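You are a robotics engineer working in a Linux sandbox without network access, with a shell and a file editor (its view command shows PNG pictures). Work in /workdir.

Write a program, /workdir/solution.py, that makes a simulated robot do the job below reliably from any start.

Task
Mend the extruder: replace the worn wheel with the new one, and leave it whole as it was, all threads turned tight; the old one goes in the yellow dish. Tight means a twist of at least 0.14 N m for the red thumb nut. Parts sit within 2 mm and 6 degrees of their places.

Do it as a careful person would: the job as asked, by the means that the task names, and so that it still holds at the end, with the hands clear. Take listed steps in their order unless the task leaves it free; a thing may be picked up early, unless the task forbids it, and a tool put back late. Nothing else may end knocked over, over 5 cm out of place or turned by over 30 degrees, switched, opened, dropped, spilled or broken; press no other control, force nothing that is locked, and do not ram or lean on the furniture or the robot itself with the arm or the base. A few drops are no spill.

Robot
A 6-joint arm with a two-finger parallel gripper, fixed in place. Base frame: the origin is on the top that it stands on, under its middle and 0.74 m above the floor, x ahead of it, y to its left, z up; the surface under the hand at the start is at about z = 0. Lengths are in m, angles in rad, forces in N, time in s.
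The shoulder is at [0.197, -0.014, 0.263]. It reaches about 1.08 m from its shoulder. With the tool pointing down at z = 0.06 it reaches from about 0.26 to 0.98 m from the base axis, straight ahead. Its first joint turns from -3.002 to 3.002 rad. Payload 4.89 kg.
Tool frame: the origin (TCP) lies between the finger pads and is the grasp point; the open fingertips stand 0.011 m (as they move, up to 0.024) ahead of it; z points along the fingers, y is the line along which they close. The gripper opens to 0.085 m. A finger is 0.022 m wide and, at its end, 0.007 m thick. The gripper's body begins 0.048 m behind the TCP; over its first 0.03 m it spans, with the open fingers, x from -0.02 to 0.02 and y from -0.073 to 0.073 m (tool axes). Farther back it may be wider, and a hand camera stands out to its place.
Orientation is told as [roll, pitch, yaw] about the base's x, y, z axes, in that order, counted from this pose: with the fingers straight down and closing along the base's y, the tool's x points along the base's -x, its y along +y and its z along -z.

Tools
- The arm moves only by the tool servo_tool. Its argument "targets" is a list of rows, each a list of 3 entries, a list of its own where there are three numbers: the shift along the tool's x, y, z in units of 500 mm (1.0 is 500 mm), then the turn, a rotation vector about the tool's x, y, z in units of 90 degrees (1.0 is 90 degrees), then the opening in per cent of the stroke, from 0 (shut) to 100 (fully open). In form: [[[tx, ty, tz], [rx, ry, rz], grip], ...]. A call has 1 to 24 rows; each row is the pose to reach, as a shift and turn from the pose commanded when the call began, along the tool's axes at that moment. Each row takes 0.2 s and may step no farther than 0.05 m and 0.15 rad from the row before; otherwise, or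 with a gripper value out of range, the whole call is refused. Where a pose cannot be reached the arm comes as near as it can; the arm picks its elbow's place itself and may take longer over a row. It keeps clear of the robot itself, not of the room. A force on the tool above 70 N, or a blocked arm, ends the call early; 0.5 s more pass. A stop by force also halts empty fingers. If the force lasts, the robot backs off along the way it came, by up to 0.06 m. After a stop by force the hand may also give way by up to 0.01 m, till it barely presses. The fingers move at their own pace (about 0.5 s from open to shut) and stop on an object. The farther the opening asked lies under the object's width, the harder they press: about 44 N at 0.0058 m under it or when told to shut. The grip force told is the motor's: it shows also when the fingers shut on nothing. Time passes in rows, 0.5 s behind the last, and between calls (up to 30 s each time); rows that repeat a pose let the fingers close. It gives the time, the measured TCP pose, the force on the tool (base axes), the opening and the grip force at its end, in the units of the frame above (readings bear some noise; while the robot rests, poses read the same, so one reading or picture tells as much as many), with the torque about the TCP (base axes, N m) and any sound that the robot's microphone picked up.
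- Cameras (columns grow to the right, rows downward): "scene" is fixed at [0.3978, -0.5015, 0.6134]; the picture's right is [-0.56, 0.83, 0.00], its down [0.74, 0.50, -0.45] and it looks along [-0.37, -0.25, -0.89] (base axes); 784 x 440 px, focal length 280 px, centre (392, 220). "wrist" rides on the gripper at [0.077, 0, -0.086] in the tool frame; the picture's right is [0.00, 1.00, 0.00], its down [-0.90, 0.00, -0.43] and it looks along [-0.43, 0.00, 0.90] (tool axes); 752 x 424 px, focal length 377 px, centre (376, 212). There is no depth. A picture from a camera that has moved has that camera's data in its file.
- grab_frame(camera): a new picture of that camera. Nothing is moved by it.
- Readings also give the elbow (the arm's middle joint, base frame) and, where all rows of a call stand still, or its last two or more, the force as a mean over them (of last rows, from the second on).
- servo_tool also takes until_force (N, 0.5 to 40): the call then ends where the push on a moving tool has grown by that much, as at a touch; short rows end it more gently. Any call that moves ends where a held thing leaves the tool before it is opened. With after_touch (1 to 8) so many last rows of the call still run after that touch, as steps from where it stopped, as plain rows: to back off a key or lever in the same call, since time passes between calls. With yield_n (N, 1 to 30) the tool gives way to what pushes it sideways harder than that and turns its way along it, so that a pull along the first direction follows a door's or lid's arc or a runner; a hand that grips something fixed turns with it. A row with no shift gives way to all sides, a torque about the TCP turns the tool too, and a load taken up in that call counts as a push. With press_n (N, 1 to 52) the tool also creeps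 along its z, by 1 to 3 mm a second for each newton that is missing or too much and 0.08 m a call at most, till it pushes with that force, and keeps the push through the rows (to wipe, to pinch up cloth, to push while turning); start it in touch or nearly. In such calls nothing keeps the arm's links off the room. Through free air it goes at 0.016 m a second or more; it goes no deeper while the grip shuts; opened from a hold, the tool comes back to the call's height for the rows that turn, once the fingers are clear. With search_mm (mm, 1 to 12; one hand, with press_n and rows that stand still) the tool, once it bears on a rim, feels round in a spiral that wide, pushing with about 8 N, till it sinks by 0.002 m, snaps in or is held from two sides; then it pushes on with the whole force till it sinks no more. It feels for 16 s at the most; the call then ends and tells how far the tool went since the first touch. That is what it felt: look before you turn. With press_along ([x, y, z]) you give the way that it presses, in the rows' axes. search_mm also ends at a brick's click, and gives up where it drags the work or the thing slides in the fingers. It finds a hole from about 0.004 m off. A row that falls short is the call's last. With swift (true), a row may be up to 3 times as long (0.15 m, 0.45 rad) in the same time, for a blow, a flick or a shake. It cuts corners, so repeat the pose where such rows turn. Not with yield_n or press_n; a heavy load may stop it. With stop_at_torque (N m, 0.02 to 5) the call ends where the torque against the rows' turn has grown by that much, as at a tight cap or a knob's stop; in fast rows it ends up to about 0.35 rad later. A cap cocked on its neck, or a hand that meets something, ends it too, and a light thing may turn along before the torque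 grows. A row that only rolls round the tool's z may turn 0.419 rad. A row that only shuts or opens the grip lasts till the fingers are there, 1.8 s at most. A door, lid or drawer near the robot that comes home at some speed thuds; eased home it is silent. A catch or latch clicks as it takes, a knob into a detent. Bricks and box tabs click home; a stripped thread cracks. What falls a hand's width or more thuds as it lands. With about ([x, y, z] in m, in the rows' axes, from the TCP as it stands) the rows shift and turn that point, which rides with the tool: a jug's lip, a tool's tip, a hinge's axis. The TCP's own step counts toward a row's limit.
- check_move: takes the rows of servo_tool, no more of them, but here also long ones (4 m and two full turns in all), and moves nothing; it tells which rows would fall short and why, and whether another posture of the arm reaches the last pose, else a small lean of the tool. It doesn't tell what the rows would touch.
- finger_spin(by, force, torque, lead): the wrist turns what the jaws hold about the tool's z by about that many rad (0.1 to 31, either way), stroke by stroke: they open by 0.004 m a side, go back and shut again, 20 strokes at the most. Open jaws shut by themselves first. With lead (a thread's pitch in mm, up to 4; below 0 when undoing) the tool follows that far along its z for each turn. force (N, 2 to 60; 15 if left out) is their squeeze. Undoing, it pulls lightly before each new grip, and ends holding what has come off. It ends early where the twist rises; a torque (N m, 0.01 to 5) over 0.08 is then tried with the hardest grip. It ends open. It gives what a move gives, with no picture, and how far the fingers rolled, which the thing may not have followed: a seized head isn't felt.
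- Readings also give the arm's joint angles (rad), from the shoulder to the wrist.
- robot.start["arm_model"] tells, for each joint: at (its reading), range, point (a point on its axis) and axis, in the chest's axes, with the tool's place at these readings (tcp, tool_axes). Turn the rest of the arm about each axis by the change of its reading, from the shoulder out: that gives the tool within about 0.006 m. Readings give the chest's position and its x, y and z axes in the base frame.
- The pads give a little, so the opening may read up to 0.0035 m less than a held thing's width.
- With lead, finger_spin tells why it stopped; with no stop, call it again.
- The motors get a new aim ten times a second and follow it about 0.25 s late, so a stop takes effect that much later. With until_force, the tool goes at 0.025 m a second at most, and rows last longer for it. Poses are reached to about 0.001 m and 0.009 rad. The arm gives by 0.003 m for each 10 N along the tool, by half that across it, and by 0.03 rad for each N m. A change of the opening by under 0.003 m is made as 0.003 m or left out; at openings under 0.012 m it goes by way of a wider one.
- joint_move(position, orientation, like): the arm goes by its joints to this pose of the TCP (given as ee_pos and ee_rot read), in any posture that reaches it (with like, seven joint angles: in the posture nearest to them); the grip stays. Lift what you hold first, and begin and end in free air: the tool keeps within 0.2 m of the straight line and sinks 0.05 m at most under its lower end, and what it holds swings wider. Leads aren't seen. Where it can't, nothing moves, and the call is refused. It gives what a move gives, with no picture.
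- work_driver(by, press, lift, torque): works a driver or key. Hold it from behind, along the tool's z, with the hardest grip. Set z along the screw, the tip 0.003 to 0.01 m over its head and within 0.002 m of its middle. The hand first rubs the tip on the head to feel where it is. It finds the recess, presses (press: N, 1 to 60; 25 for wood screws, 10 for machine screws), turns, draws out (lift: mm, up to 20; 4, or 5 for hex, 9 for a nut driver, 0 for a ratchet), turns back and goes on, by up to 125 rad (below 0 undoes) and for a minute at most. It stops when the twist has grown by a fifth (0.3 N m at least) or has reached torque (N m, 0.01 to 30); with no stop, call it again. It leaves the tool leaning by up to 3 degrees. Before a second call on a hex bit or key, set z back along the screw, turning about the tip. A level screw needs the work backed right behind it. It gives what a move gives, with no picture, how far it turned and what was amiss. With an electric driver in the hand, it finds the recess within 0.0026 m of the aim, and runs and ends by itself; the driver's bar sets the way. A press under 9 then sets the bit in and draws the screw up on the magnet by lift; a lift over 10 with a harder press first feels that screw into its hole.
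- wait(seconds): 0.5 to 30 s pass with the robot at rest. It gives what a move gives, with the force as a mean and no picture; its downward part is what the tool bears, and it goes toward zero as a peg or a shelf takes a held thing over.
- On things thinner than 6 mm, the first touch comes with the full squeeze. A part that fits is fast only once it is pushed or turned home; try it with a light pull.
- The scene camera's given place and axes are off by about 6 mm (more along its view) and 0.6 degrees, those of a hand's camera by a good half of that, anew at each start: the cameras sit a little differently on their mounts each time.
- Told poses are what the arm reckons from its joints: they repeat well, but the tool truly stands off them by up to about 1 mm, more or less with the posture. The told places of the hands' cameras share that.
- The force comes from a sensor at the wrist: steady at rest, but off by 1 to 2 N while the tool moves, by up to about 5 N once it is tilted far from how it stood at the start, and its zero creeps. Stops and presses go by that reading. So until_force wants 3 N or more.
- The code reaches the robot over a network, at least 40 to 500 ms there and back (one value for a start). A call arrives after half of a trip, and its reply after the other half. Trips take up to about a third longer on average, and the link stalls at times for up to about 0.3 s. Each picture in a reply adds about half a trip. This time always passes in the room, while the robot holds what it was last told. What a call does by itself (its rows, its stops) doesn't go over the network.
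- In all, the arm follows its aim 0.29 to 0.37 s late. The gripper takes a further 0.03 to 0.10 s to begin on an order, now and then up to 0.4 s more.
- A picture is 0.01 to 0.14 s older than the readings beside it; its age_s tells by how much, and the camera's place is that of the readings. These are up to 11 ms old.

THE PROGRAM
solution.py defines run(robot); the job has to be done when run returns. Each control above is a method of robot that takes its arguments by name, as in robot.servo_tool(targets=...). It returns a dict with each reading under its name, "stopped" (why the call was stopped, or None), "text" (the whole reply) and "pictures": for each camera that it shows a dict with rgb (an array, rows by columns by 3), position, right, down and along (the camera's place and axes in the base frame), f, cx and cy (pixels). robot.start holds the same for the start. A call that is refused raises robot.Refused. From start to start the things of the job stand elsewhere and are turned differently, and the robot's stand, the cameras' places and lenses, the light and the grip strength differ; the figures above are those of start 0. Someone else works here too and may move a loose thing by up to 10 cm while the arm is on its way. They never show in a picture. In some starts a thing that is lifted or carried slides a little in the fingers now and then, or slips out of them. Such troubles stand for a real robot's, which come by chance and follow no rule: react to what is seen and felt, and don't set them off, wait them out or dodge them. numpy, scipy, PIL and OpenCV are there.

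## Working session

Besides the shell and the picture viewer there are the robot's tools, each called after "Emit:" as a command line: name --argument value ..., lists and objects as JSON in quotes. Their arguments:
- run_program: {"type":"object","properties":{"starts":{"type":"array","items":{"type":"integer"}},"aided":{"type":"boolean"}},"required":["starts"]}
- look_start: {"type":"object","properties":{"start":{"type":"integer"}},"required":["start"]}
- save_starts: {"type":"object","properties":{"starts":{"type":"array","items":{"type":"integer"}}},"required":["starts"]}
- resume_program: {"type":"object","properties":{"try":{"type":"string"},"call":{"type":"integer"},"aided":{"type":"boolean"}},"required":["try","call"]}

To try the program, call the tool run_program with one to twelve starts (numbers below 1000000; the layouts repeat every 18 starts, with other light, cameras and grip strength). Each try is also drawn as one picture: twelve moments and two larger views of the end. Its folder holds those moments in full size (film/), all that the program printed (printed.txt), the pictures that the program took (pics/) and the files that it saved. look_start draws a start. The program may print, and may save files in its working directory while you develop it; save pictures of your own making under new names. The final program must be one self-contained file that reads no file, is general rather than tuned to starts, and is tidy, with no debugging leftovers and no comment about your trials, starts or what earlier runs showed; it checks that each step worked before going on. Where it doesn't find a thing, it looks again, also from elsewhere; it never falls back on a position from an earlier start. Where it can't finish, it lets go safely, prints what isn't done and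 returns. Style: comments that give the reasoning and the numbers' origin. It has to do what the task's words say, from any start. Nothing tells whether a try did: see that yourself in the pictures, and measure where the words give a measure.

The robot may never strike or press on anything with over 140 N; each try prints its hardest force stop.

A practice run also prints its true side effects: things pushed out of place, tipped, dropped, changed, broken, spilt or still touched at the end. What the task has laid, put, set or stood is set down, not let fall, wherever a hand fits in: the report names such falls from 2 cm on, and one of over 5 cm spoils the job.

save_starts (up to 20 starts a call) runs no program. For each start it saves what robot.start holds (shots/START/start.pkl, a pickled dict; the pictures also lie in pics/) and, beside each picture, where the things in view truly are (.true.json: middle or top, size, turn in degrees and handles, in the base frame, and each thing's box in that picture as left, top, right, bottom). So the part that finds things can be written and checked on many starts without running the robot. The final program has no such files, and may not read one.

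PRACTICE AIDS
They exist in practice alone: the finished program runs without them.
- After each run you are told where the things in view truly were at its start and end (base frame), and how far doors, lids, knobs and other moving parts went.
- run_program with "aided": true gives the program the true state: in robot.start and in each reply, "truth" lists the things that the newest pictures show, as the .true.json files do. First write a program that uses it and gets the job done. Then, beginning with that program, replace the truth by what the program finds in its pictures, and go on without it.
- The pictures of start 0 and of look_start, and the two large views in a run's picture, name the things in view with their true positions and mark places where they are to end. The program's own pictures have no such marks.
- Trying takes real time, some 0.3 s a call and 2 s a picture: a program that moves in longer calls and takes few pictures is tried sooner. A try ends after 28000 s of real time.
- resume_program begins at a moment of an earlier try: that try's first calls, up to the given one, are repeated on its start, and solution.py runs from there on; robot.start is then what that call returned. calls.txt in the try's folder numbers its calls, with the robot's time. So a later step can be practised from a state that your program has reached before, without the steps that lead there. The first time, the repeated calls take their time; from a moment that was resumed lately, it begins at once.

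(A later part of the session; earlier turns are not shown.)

```bash
cd /workdir; ls; ls dev runs; cat dev/base.py; cat dev/e9.py; cat dev/mont.py
```

```text
dev
pics
runs
shots
solution.py
start0
dev:
base.py
e1.py
e2.py
e3.py
e4.py
e5.py
e6.py
e7.py
e8.py
e9.py
lay.py
mont.py

runs:
002_start0
003_start0
004_start0
005_start0
006_start0
007_start10
009_start0
010_start0
011_start0
012_start0
013_start0
014_start10
014_start17
014_start2
014_start3
014_start4
014_start5
014_start6
014_start8
import numpy as np, pickle, time, os
from scipy.spatial.transform import Rotation as Rot
R0 = np.diag([-1.0, 1.0, -1.0]); Z = np.array([0,0,1.])
def rot_of(rpy): return Rot.from_euler('xyz', rpy).as_matrix() @ R0
def down(yaw): return rot_of([0, 0, yaw])
def wrap(a): return (a + np.pi) % (2*np.pi) - np.pi
class Arm:
    def __init__(s, robot):
        s.robot = robot; s.last = robot.start; s.grip = 100.0
        s.cp, s.cR = s.p, s.R
    def take(s, r, tag=None):
        s.last = r
        if tag:
            print('#', tag, r['t'], r['ee_pos'], r['ee_rot'], 'F', r.get('mean force', r['wrist_force']), 'T', r['torque'], 'w', r['gripper_width'], r['finger_force'], '|', ' | '.join(l for l in r['text'].split('\n') if not l.startswith(('t:','ee_','wrist_f','mean f','torque:','gripper_w','finger_f','joint','elbow','chest'))))
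        return r
    @property
    def p(s): return np.array(s.last['ee_pos'])
    @property
    def R(s): return rot_of(s.last['ee_rot'])
    def sync(s): s.cp, s.cR = s.p, s.R
    def go(s, p, R=None, grip=None, step=0.04, hold=0, tag=None, **kw):
        if grip is not None: s.grip = grip
        R1 = s.cR if R is None else R
        while True:
            d = s.cR.T @ (np.array(p) - s.cp); w = Rot.from_matrix(s.cR.T @ R1).as_rotvec()
            n = max(1, int(np.ceil(np.linalg.norm(d)/step)), int(np.ceil(np.linalg.norm(w)/0.14)))
            m = min(n, 24-hold)
            rows = [[list(d*k/n/0.5), list(w*k/n/(np.pi/2)), s.grip] for k in range(1, m+1)]
            rows += [rows[-1]]*hold
            r = s.take(s.robot.servo_tool(targets=rows, **kw), tag)
            f = m/n
            if r['stopped'] and np.linalg.norm(d) > 1e-4: f = np.clip((s.p - s.cp) @ (s.cR @ d)/(d@d), 0, 1)
            s.cp = s.cp + s.cR @ d*f; s.cR = s.cR @ Rot.from_rotvec(w*f).as_matrix()
            if kw.get('press_n') or kw.get('yield_n'): s.sync()
            elif not r['stopped']:
                s.cp = s.cp + 0.3*(s.p - s.cp)
                s.cR = s.cR @ Rot.from_rotvec(0.3*Rot.from_matrix(s.cR.T @ s.R).as_rotvec()).as_matrix()
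            if m == n or r['stopped']: return r
    def jaws(s, w, tag='jaws'):
        s.grip = float(np.clip(w/0.085*100, 0, 100))
        return s.take(s.robot.servo_tool(targets=[[[0,0,0],[0,0,0],s.grip]]), tag)
    def snap(s, name, cam='wrist'):
        r = s.robot.grab_frame(camera=cam)
        d = dict(r['pictures'][cam]); d['ee_pos'] = s.last['ee_pos']; d['ee_rot'] = s.last['ee_rot']; d['truth'] = r.get('truth'); d['width'] = s.last['gripper_width']
        pickle.dump(d, open(f'{name}.pkl', 'wb'))
        return r
def things(r, name):
    return [x for x in r['truth'] if x['name'] == name]
def tr(r):
    return '; '.join('%s %s y%s t%s' % (t['name'], t.get('centre'), t['yaw'], t.get('tilt')) for t in r['truth'] if t['name'] in ('red thumb nut','extruder','extruder cover','worn wheel','new wheel'))
def fine(a, p, R, tol=0.0006, tag='fine'):
    for i in range(4):
        a.go(p, R, hold=2, tag=None)
        e = np.array(p) - a.p
        if np.hypot(*e[:2]) < tol and abs(e[2]) < 0.0008: break
    print('fine', i, np.round(e*1000,1), a.last['ee_rot'])
def run(robot):
    a = Arm(robot)
    c = things(robot.start, 'extruder cover')[0]
    C = np.array(c['centre']); yaw = np.radians(c['yaw']); C[2] = 0
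    ex = np.array([np.cos(yaw), np.sin(yaw), 0]); ey = np.array([-ex[1], ex[0], 0])
    a.go([a.cp[0], a.cp[1], 0.42], hold=1, tag='up'); a.snap('h0')
    rad = np.arctan2(C[1], C[0]-0.06)
    a.go(C + Z*0.42, down(rad), hold=1, tag='over'); a.snap('h1')
    a.go(C + Z*0.3, down(yaw+np.pi/2), hold=1); a.snap('h2')
    for i, (dy, z, ox, oy) in enumerate([(90,0.15,0,0),(90,0.21,0.03,0.02),(45,0.14,0,0),(0,0.15,0,0),(0,0.21,0.02,-0.03),(-45,0.14,0,0),(-90,0.21,-0.03,0),(-90,0.15,0,0)]):
        a.go(C + Z*z + ex*ox + ey*oy, down(yaw+np.radians(dy)), hold=2, tag='v%d'%i); r = a.snap('v%d' % i)
    w = things(r, 'new wheel') or things(robot.start, 'new wheel'); W = np.array(w[0]['centre']); W[2] = 0
    a.go(W + Z*0.16, down(yaw), hold=1, tag='w', grip=40); a.snap('w0')
    a.go(W + Z*0.075, down(yaw), hold=2, tag='w'); a.snap('w1')
    a.go(W + Z*0.16, down(yaw), hold=1, tag='w'); print(a.snap('s', 'scene')['truth'])
import sys,pickle
from PIL import Image, ImageDraw
out=sys.argv[1]; cols=int(sys.argv[2]); sc=float(sys.argv[3]); fs=sys.argv[4:]
crop=None
if fs[0].startswith('crop='): crop=tuple(int(x) for x in fs[0][5:].split(',')); fs=fs[1:]
ims=[]
for f in fs:
    im=Image.fromarray(pickle.load(open(f,'rb'))['rgb']) if f.endswith('pkl') else Image.open(f).convert('RGB')
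    if crop: im=im.crop(crop)
    im=im.resize((int(im.width*sc),int(im.height*sc)),Image.LANCZOS); ImageDraw.Draw(im).text((3,3),f[-38:],fill=(255,0,255)); ims.append(im)
w=max(i.width for i in ims);h=max(i.height for i in ims)
W=Image.new('RGB',(w*cols,h*((len(ims)+cols-1)//cols)))
for j,im in enumerate(ims): W.paste(im,((j%cols)*w,(j//cols)*h))
W.save(out)
```

```bash
cd /workdir; python3 dev/mont.py /tmp/m1.png 3 0.8 runs/014_start2/{h0,h1,h2,v0,v1,v2,v3,v4,v5,v7,w0,w1}.pkl; python3 dev/mont.py /tmp/m2.png 3 0.8 runs/014_start5/{h0,h1,h2,v0,v1,v2,v3,v4,v5,v7,w0,w1}.pkl
```

```text
(no output)
```

View /tmp/m1.png

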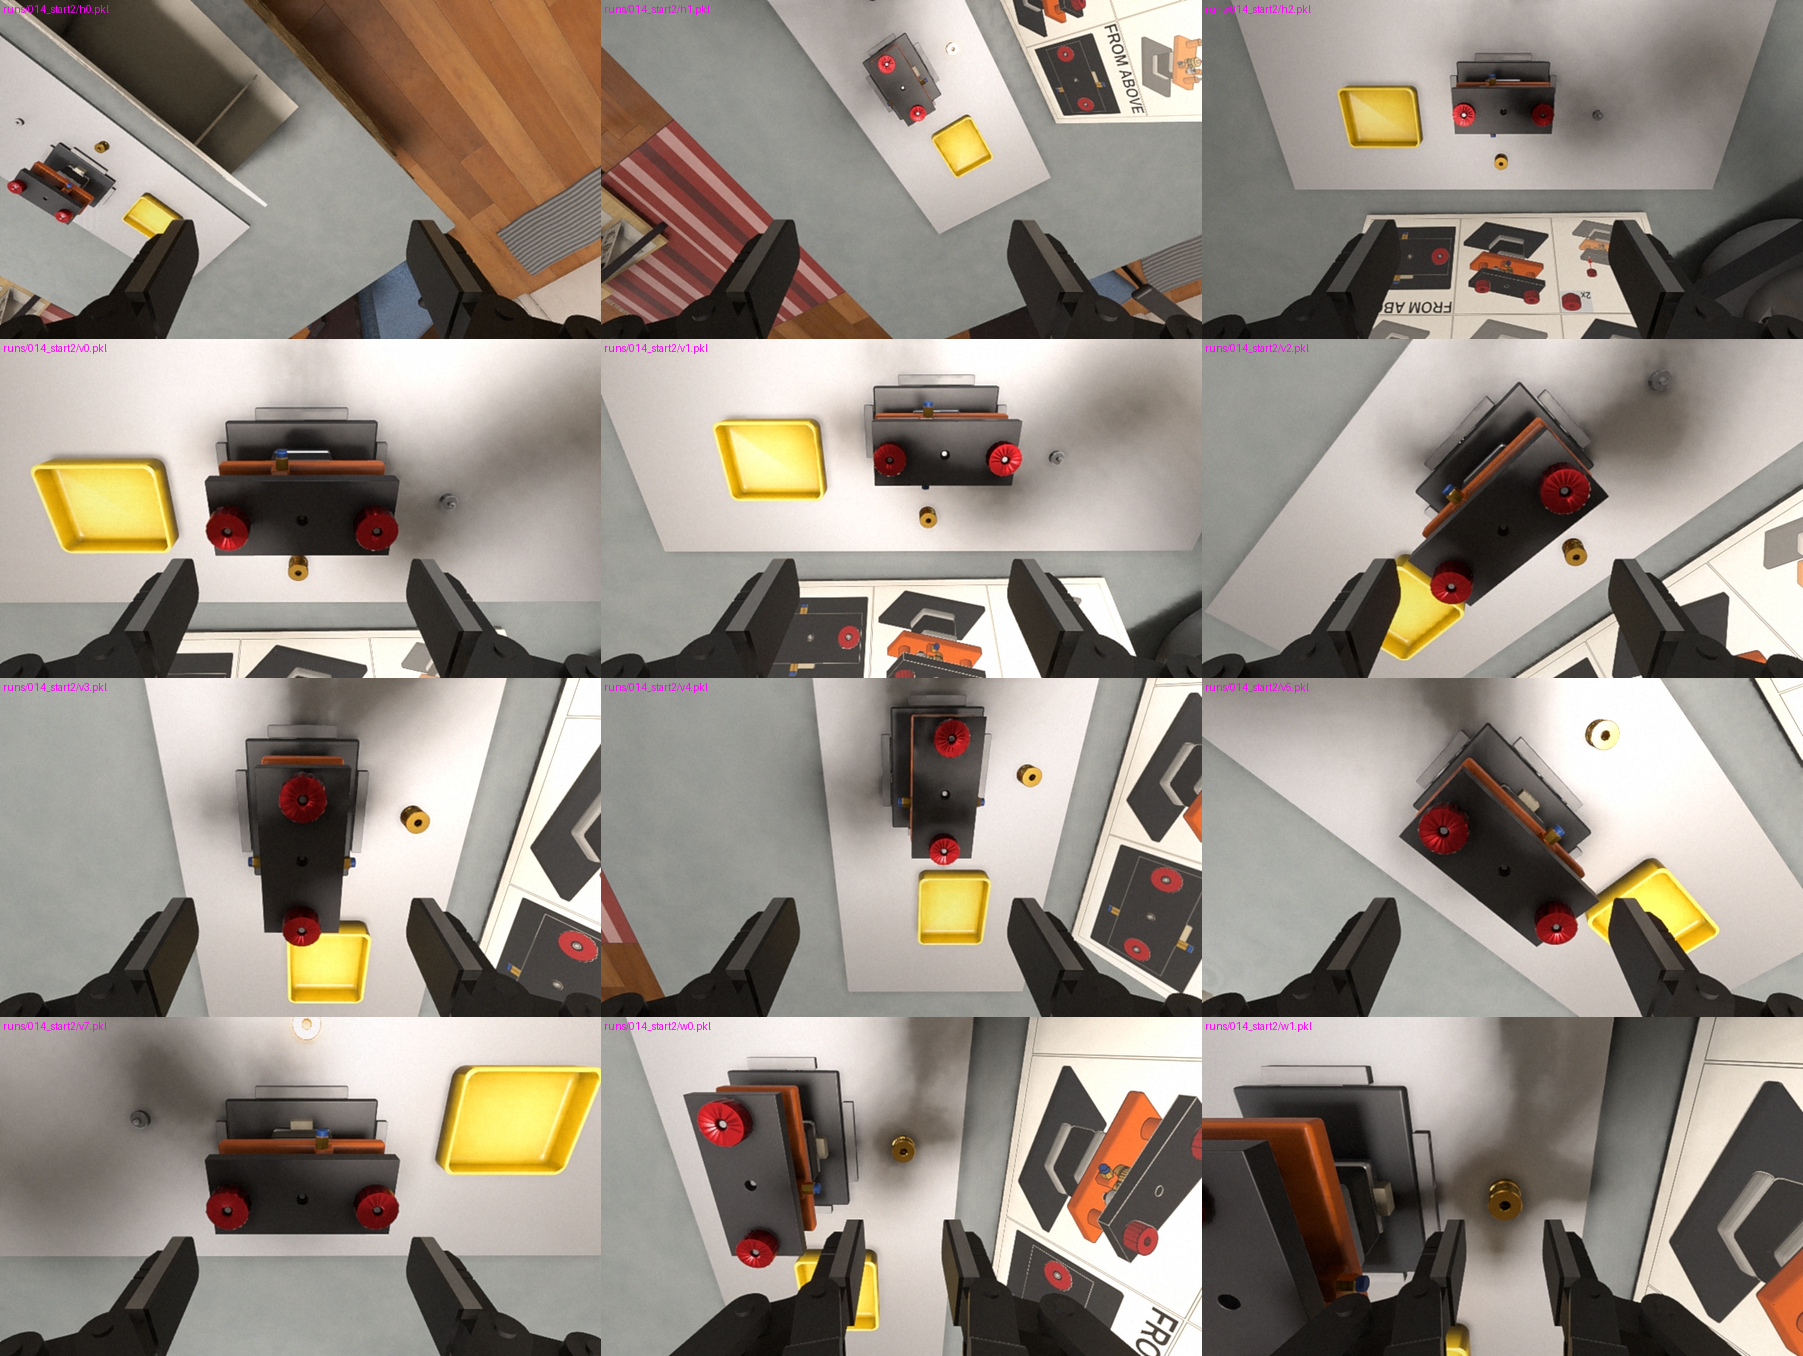

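View /tmp/m2.png

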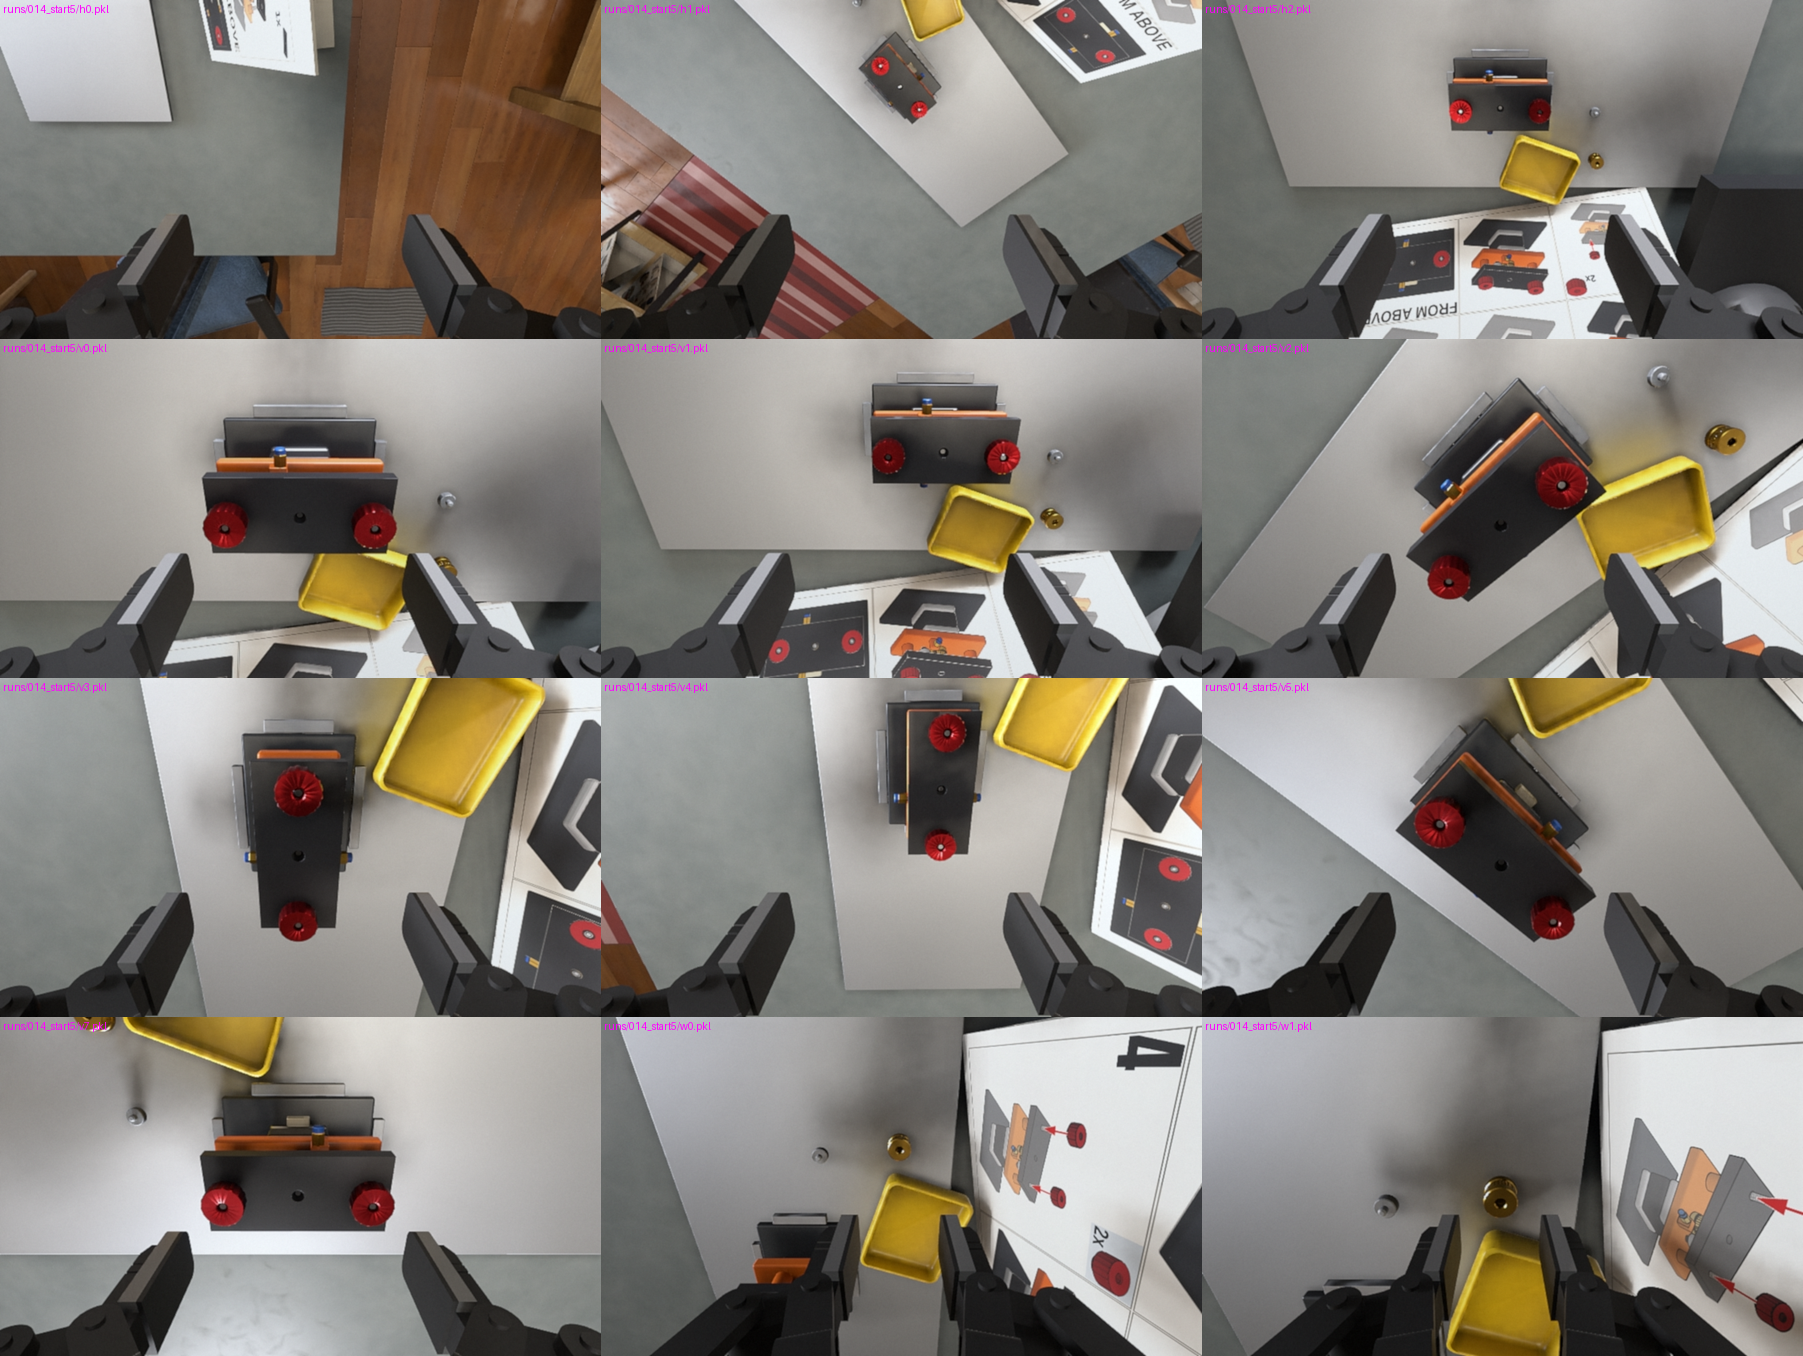

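```bash
cd /workdir; cat dev/lay.py; python3 - <<'E'
import json,glob,numpy as np
for n in list(range(0,12))+list(range(13,18)):
    T={}
    for f in glob.glob(f'shots/{n}/pics/*.true.json'):
        d=json.load(open(f))
        if isinstance(d,dict): d=d.get('things',d)
        for t in d:
            T.setdefault(t['name'],t)
    if n==5: print(json.dumps(T.get('feed leaflet')), list(T))
    s=f'{n}: '
    for k in ['extruder cover','feed leaflet','new wheel','yellow dish']:
        if k in T: s+=f"{k[:8]} {np.round(T[k].get('centre'),3)} y{T[k]['yaw']} "
    print(s)
E
cat runs/014_start5/calls.txt | cut -c1-200 | head -40
```

```text
import pickle,json,os,numpy as np
for i in list(range(18,36)):
    if not os.path.exists(f'shots/{i}'): continue
    s=pickle.load(open(f'shots/{i}/start.pkl','rb'))
    T={}
    for c in ('scene','wrist'):
        for t in json.load(open(f'shots/{i}/pics/000_{c}.true.json'))['things']: T[t['name']]=t
    c=T['extruder cover']; C=np.array(c['centre'][:2]); y=np.radians(c['yaw']); M=np.array([[np.cos(y),np.sin(y)],[-np.sin(y),np.cos(y)]])
    L=lambda p: np.round(M@(np.array(p[:2])-C),3)
    lf=T.get('extruder leaflet')
    print(i,'q',np.round(s['arm_model']['at'],2),'ax',s['arm_model']['point'][0],s['chest position'],'| axis',L([0.06,0]),'wheel',L(T['new wheel']['centre']),'dish',L(T['feed scrap']['top']),T['feed scrap']['yaw']-c['yaw'],'leaf',None if lf is None else (L(lf['centre']),lf['yaw']-c['yaw']))
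0: extruder [ 0.25  -0.49   0.087] y-90.0 new whee [ 0.33  -0.337  0.017] y-132.0 yellow d [ 0.275 -0.64   0.02 ] y-90.0 
1: extruder [0.453 0.17  0.087] y45.0 new whee [0.322 0.127 0.017] y165.0 
2: extruder [0.523 0.099 0.087] y45.0 new whee [0.464 0.163 0.017] y-125.0 
3: extruder [0.453 0.099 0.087] y45.0 new whee [0.502 0.188 0.017] y73.0 
4: extruder [ 0.25  -0.49   0.087] y-90.0 new whee [ 0.301 -0.333  0.017] y151.0 
null ['new wheel', 'extruder cover', 'red thumb nut', 'feed scrap', 'extruder leaflet']
5: extruder [ 0.39  -0.3    0.087] y0.0 new whee [ 0.261 -0.21   0.017] y-12.0 
6: extruder [ 0.25  -0.49   0.087] y-90.0 new whee [ 0.318 -0.317  0.017] y94.0 
7: extruder [ 0.25  -0.49   0.087] y-90.0 new whee [ 0.324 -0.367  0.017] y92.0 yellow d [ 0.283 -0.609  0.02 ] y-5.0 
8: extruder [0.559 0.134 0.087] y45.0 new whee [0.545 0.233 0.017] y-13.0 
9: extruder [0.523 0.17  0.087] y45.0 new whee [0.385 0.045 0.017] y18.0 yellow d [0.612 0.294 0.02 ] y45.0 
10: extruder [0.523 0.099 0.087] y45.0 new whee [0.52  0.209 0.017] y-135.0 yellow d [0.612 0.223 0.02 ] y45.0 
11: extruder [0.559 0.134 0.087] y45.0 new whee [0.4   0.141 0.017] y160.0 yellow d [0.647 0.258 0.02 ] y45.0 
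13: extruder [0.559 0.134 0.087] y45.0 new whee [0.432 0.114 0.017] y-84.0 yellow d [0.647 0.258 0.02 ] y45.0 
14: extruder [0.523 0.17  0.087] y45.0 new whee [0.347 0.141 0.017] y-1.0 
15: extruder [0.523 0.099 0.087] y45.0 new whee [0.339 0.016 0.017] y-21.0 yellow d [0.596 0.212 0.02 ] y-125.0 
16: extruder [0.453 0.17  0.087] y45.0 new whee [0.329 0.168 0.017] y47.0 yellow d [0.541 0.293 0.02 ] y45.0 
17: extruder [0.559 0.134 0.087] y45.0 new whee [0.421 0.17  0.017] y143.0 
1 1.3 s servo_tool
2 1.5 s grab_frame
3 5.0 s servo_tool
4 5.2 s grab_frame
5 9.8 s servo_tool
6 10.0 s grab_frame
7 12.2 s servo_tool
8 12.4 s grab_frame
9 14.2 s servo_tool
10 14.4 s grab_frame
11 17.0 s servo_tool
12 17.3 s grab_frame
13 19.8 s servo_tool
14 20.0 s grab_frame
15 21.8 s servo_tool
16 22.0 s grab_frame
17 24.6 s servo_tool
18 24.8 s grab_frame
19 27.3 s servo_tool
20 27.6 s grab_frame
21 29.3 s servo_tool
22 29.6 s grab_frame
23 33.1 s servo_tool
24 33.3 s grab_frame
25 35.3 s servo_tool
26 35.5 s grab_frame
27 37.2 s servo_tool
28 37.5 s grab_frame
```

View /workdir/runs/014_start5/film.png

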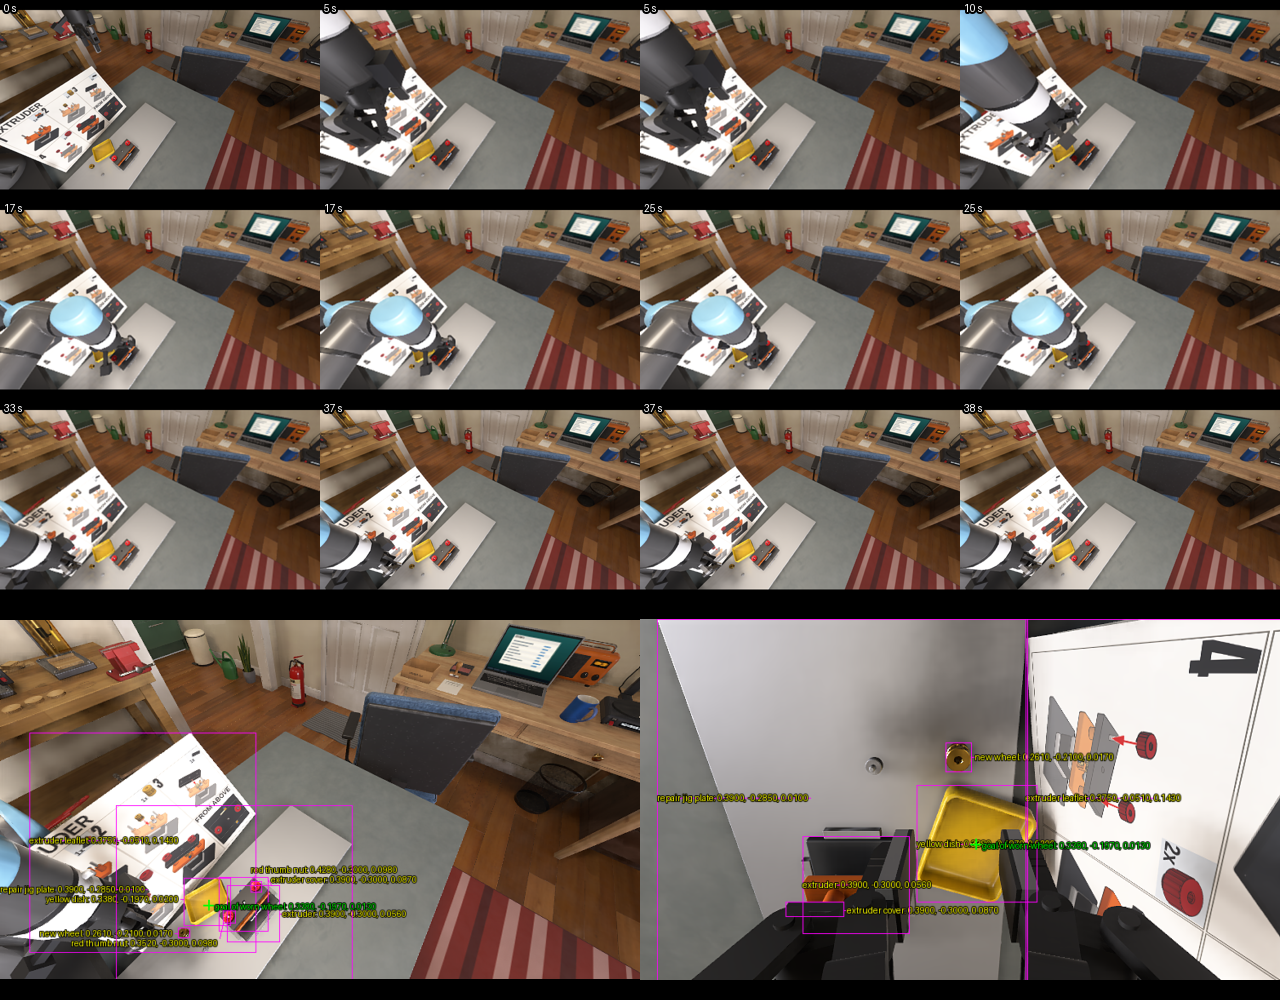

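```bash
cd /workdir; ls runs/005_start0 runs/006_start0 runs/009_start0 runs/011_start0 runs/013_start0 | tr '\n' ' '; python3 dev/mont.py /tmp/m1.png 3 0.8 runs/006_start0/d{0,1,2,3,4,5,6,7,8}.pkl runs/005_start0/d{9,10}.pkl runs/011_start0/e0.pkl
```

```text
runs/005_start0: calls.txt d0.pkl d1.pkl d10.pkl d2.pkl d3.pkl d4.pkl d5.pkl d6.pkl d7.pkl d8.pkl d9.pkl film film.png pics printed.txt solution.py  runs/006_start0: calls.txt d0.pkl d1.pkl d2.pkl d3.pkl d4.pkl d5.pkl d6.pkl d7.pkl d8.pkl d9.pkl film film.png pics printed.txt solution.py  runs/009_start0: calls.txt d0.pkl d1.pkl d10.pkl d2.pkl d3.pkl d4.pkl d5.pkl d6.pkl d7.pkl d8.pkl d9.pkl film film.png pics printed.txt solution.py  runs/011_start0: calls.txt d10.pkl d2.pkl d3.pkl d4.pkl d5.pkl d6.pkl d7.pkl d8.pkl d9.pkl e0.pkl e1.pkl e2.pkl e3.pkl film film.png pics printed.txt solution.py  runs/013_start0: calls.txt e3.pkl e4.pkl e5.pkl f0.pkl f1.pkl film film.png g0.pkl g1.pkl g2.pkl g3.pkl pics printed.txt solution.py 
```

View /tmp/m1.png

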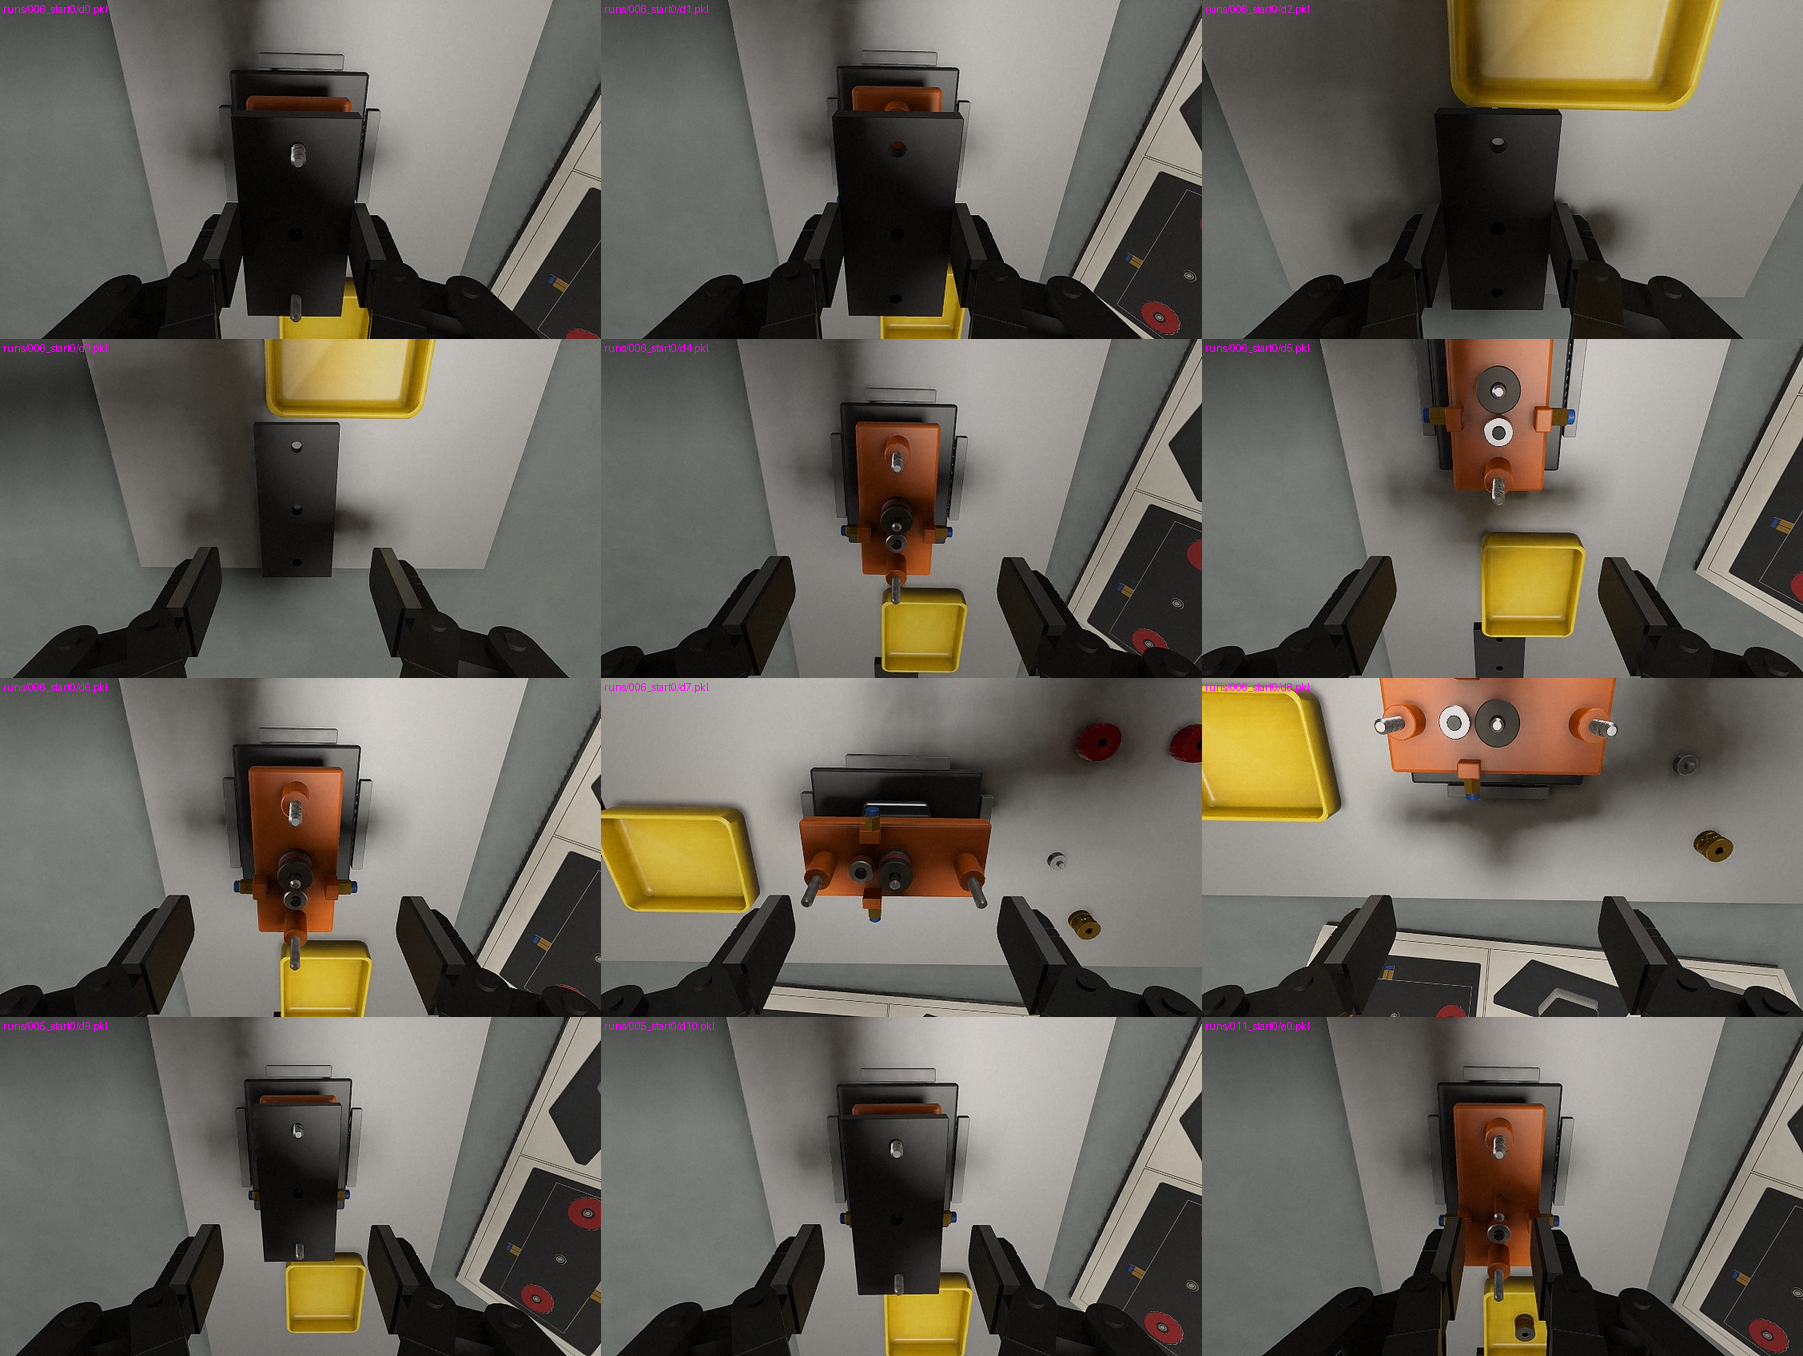

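```bash
cd /workdir; python3 dev/mont.py /tmp/m1.png 5 1.3 crop=240,140,520,400 runs/005_start0/d{0,1,2,3,4}.pkl runs/011_start0/{d2,d3,d4,d5,d6,d7,d8,d9,d10,e1,e2,e3}.pkl runs/013_start0/{g0,g1,g2}.pkl
```

```text
(no output)
```

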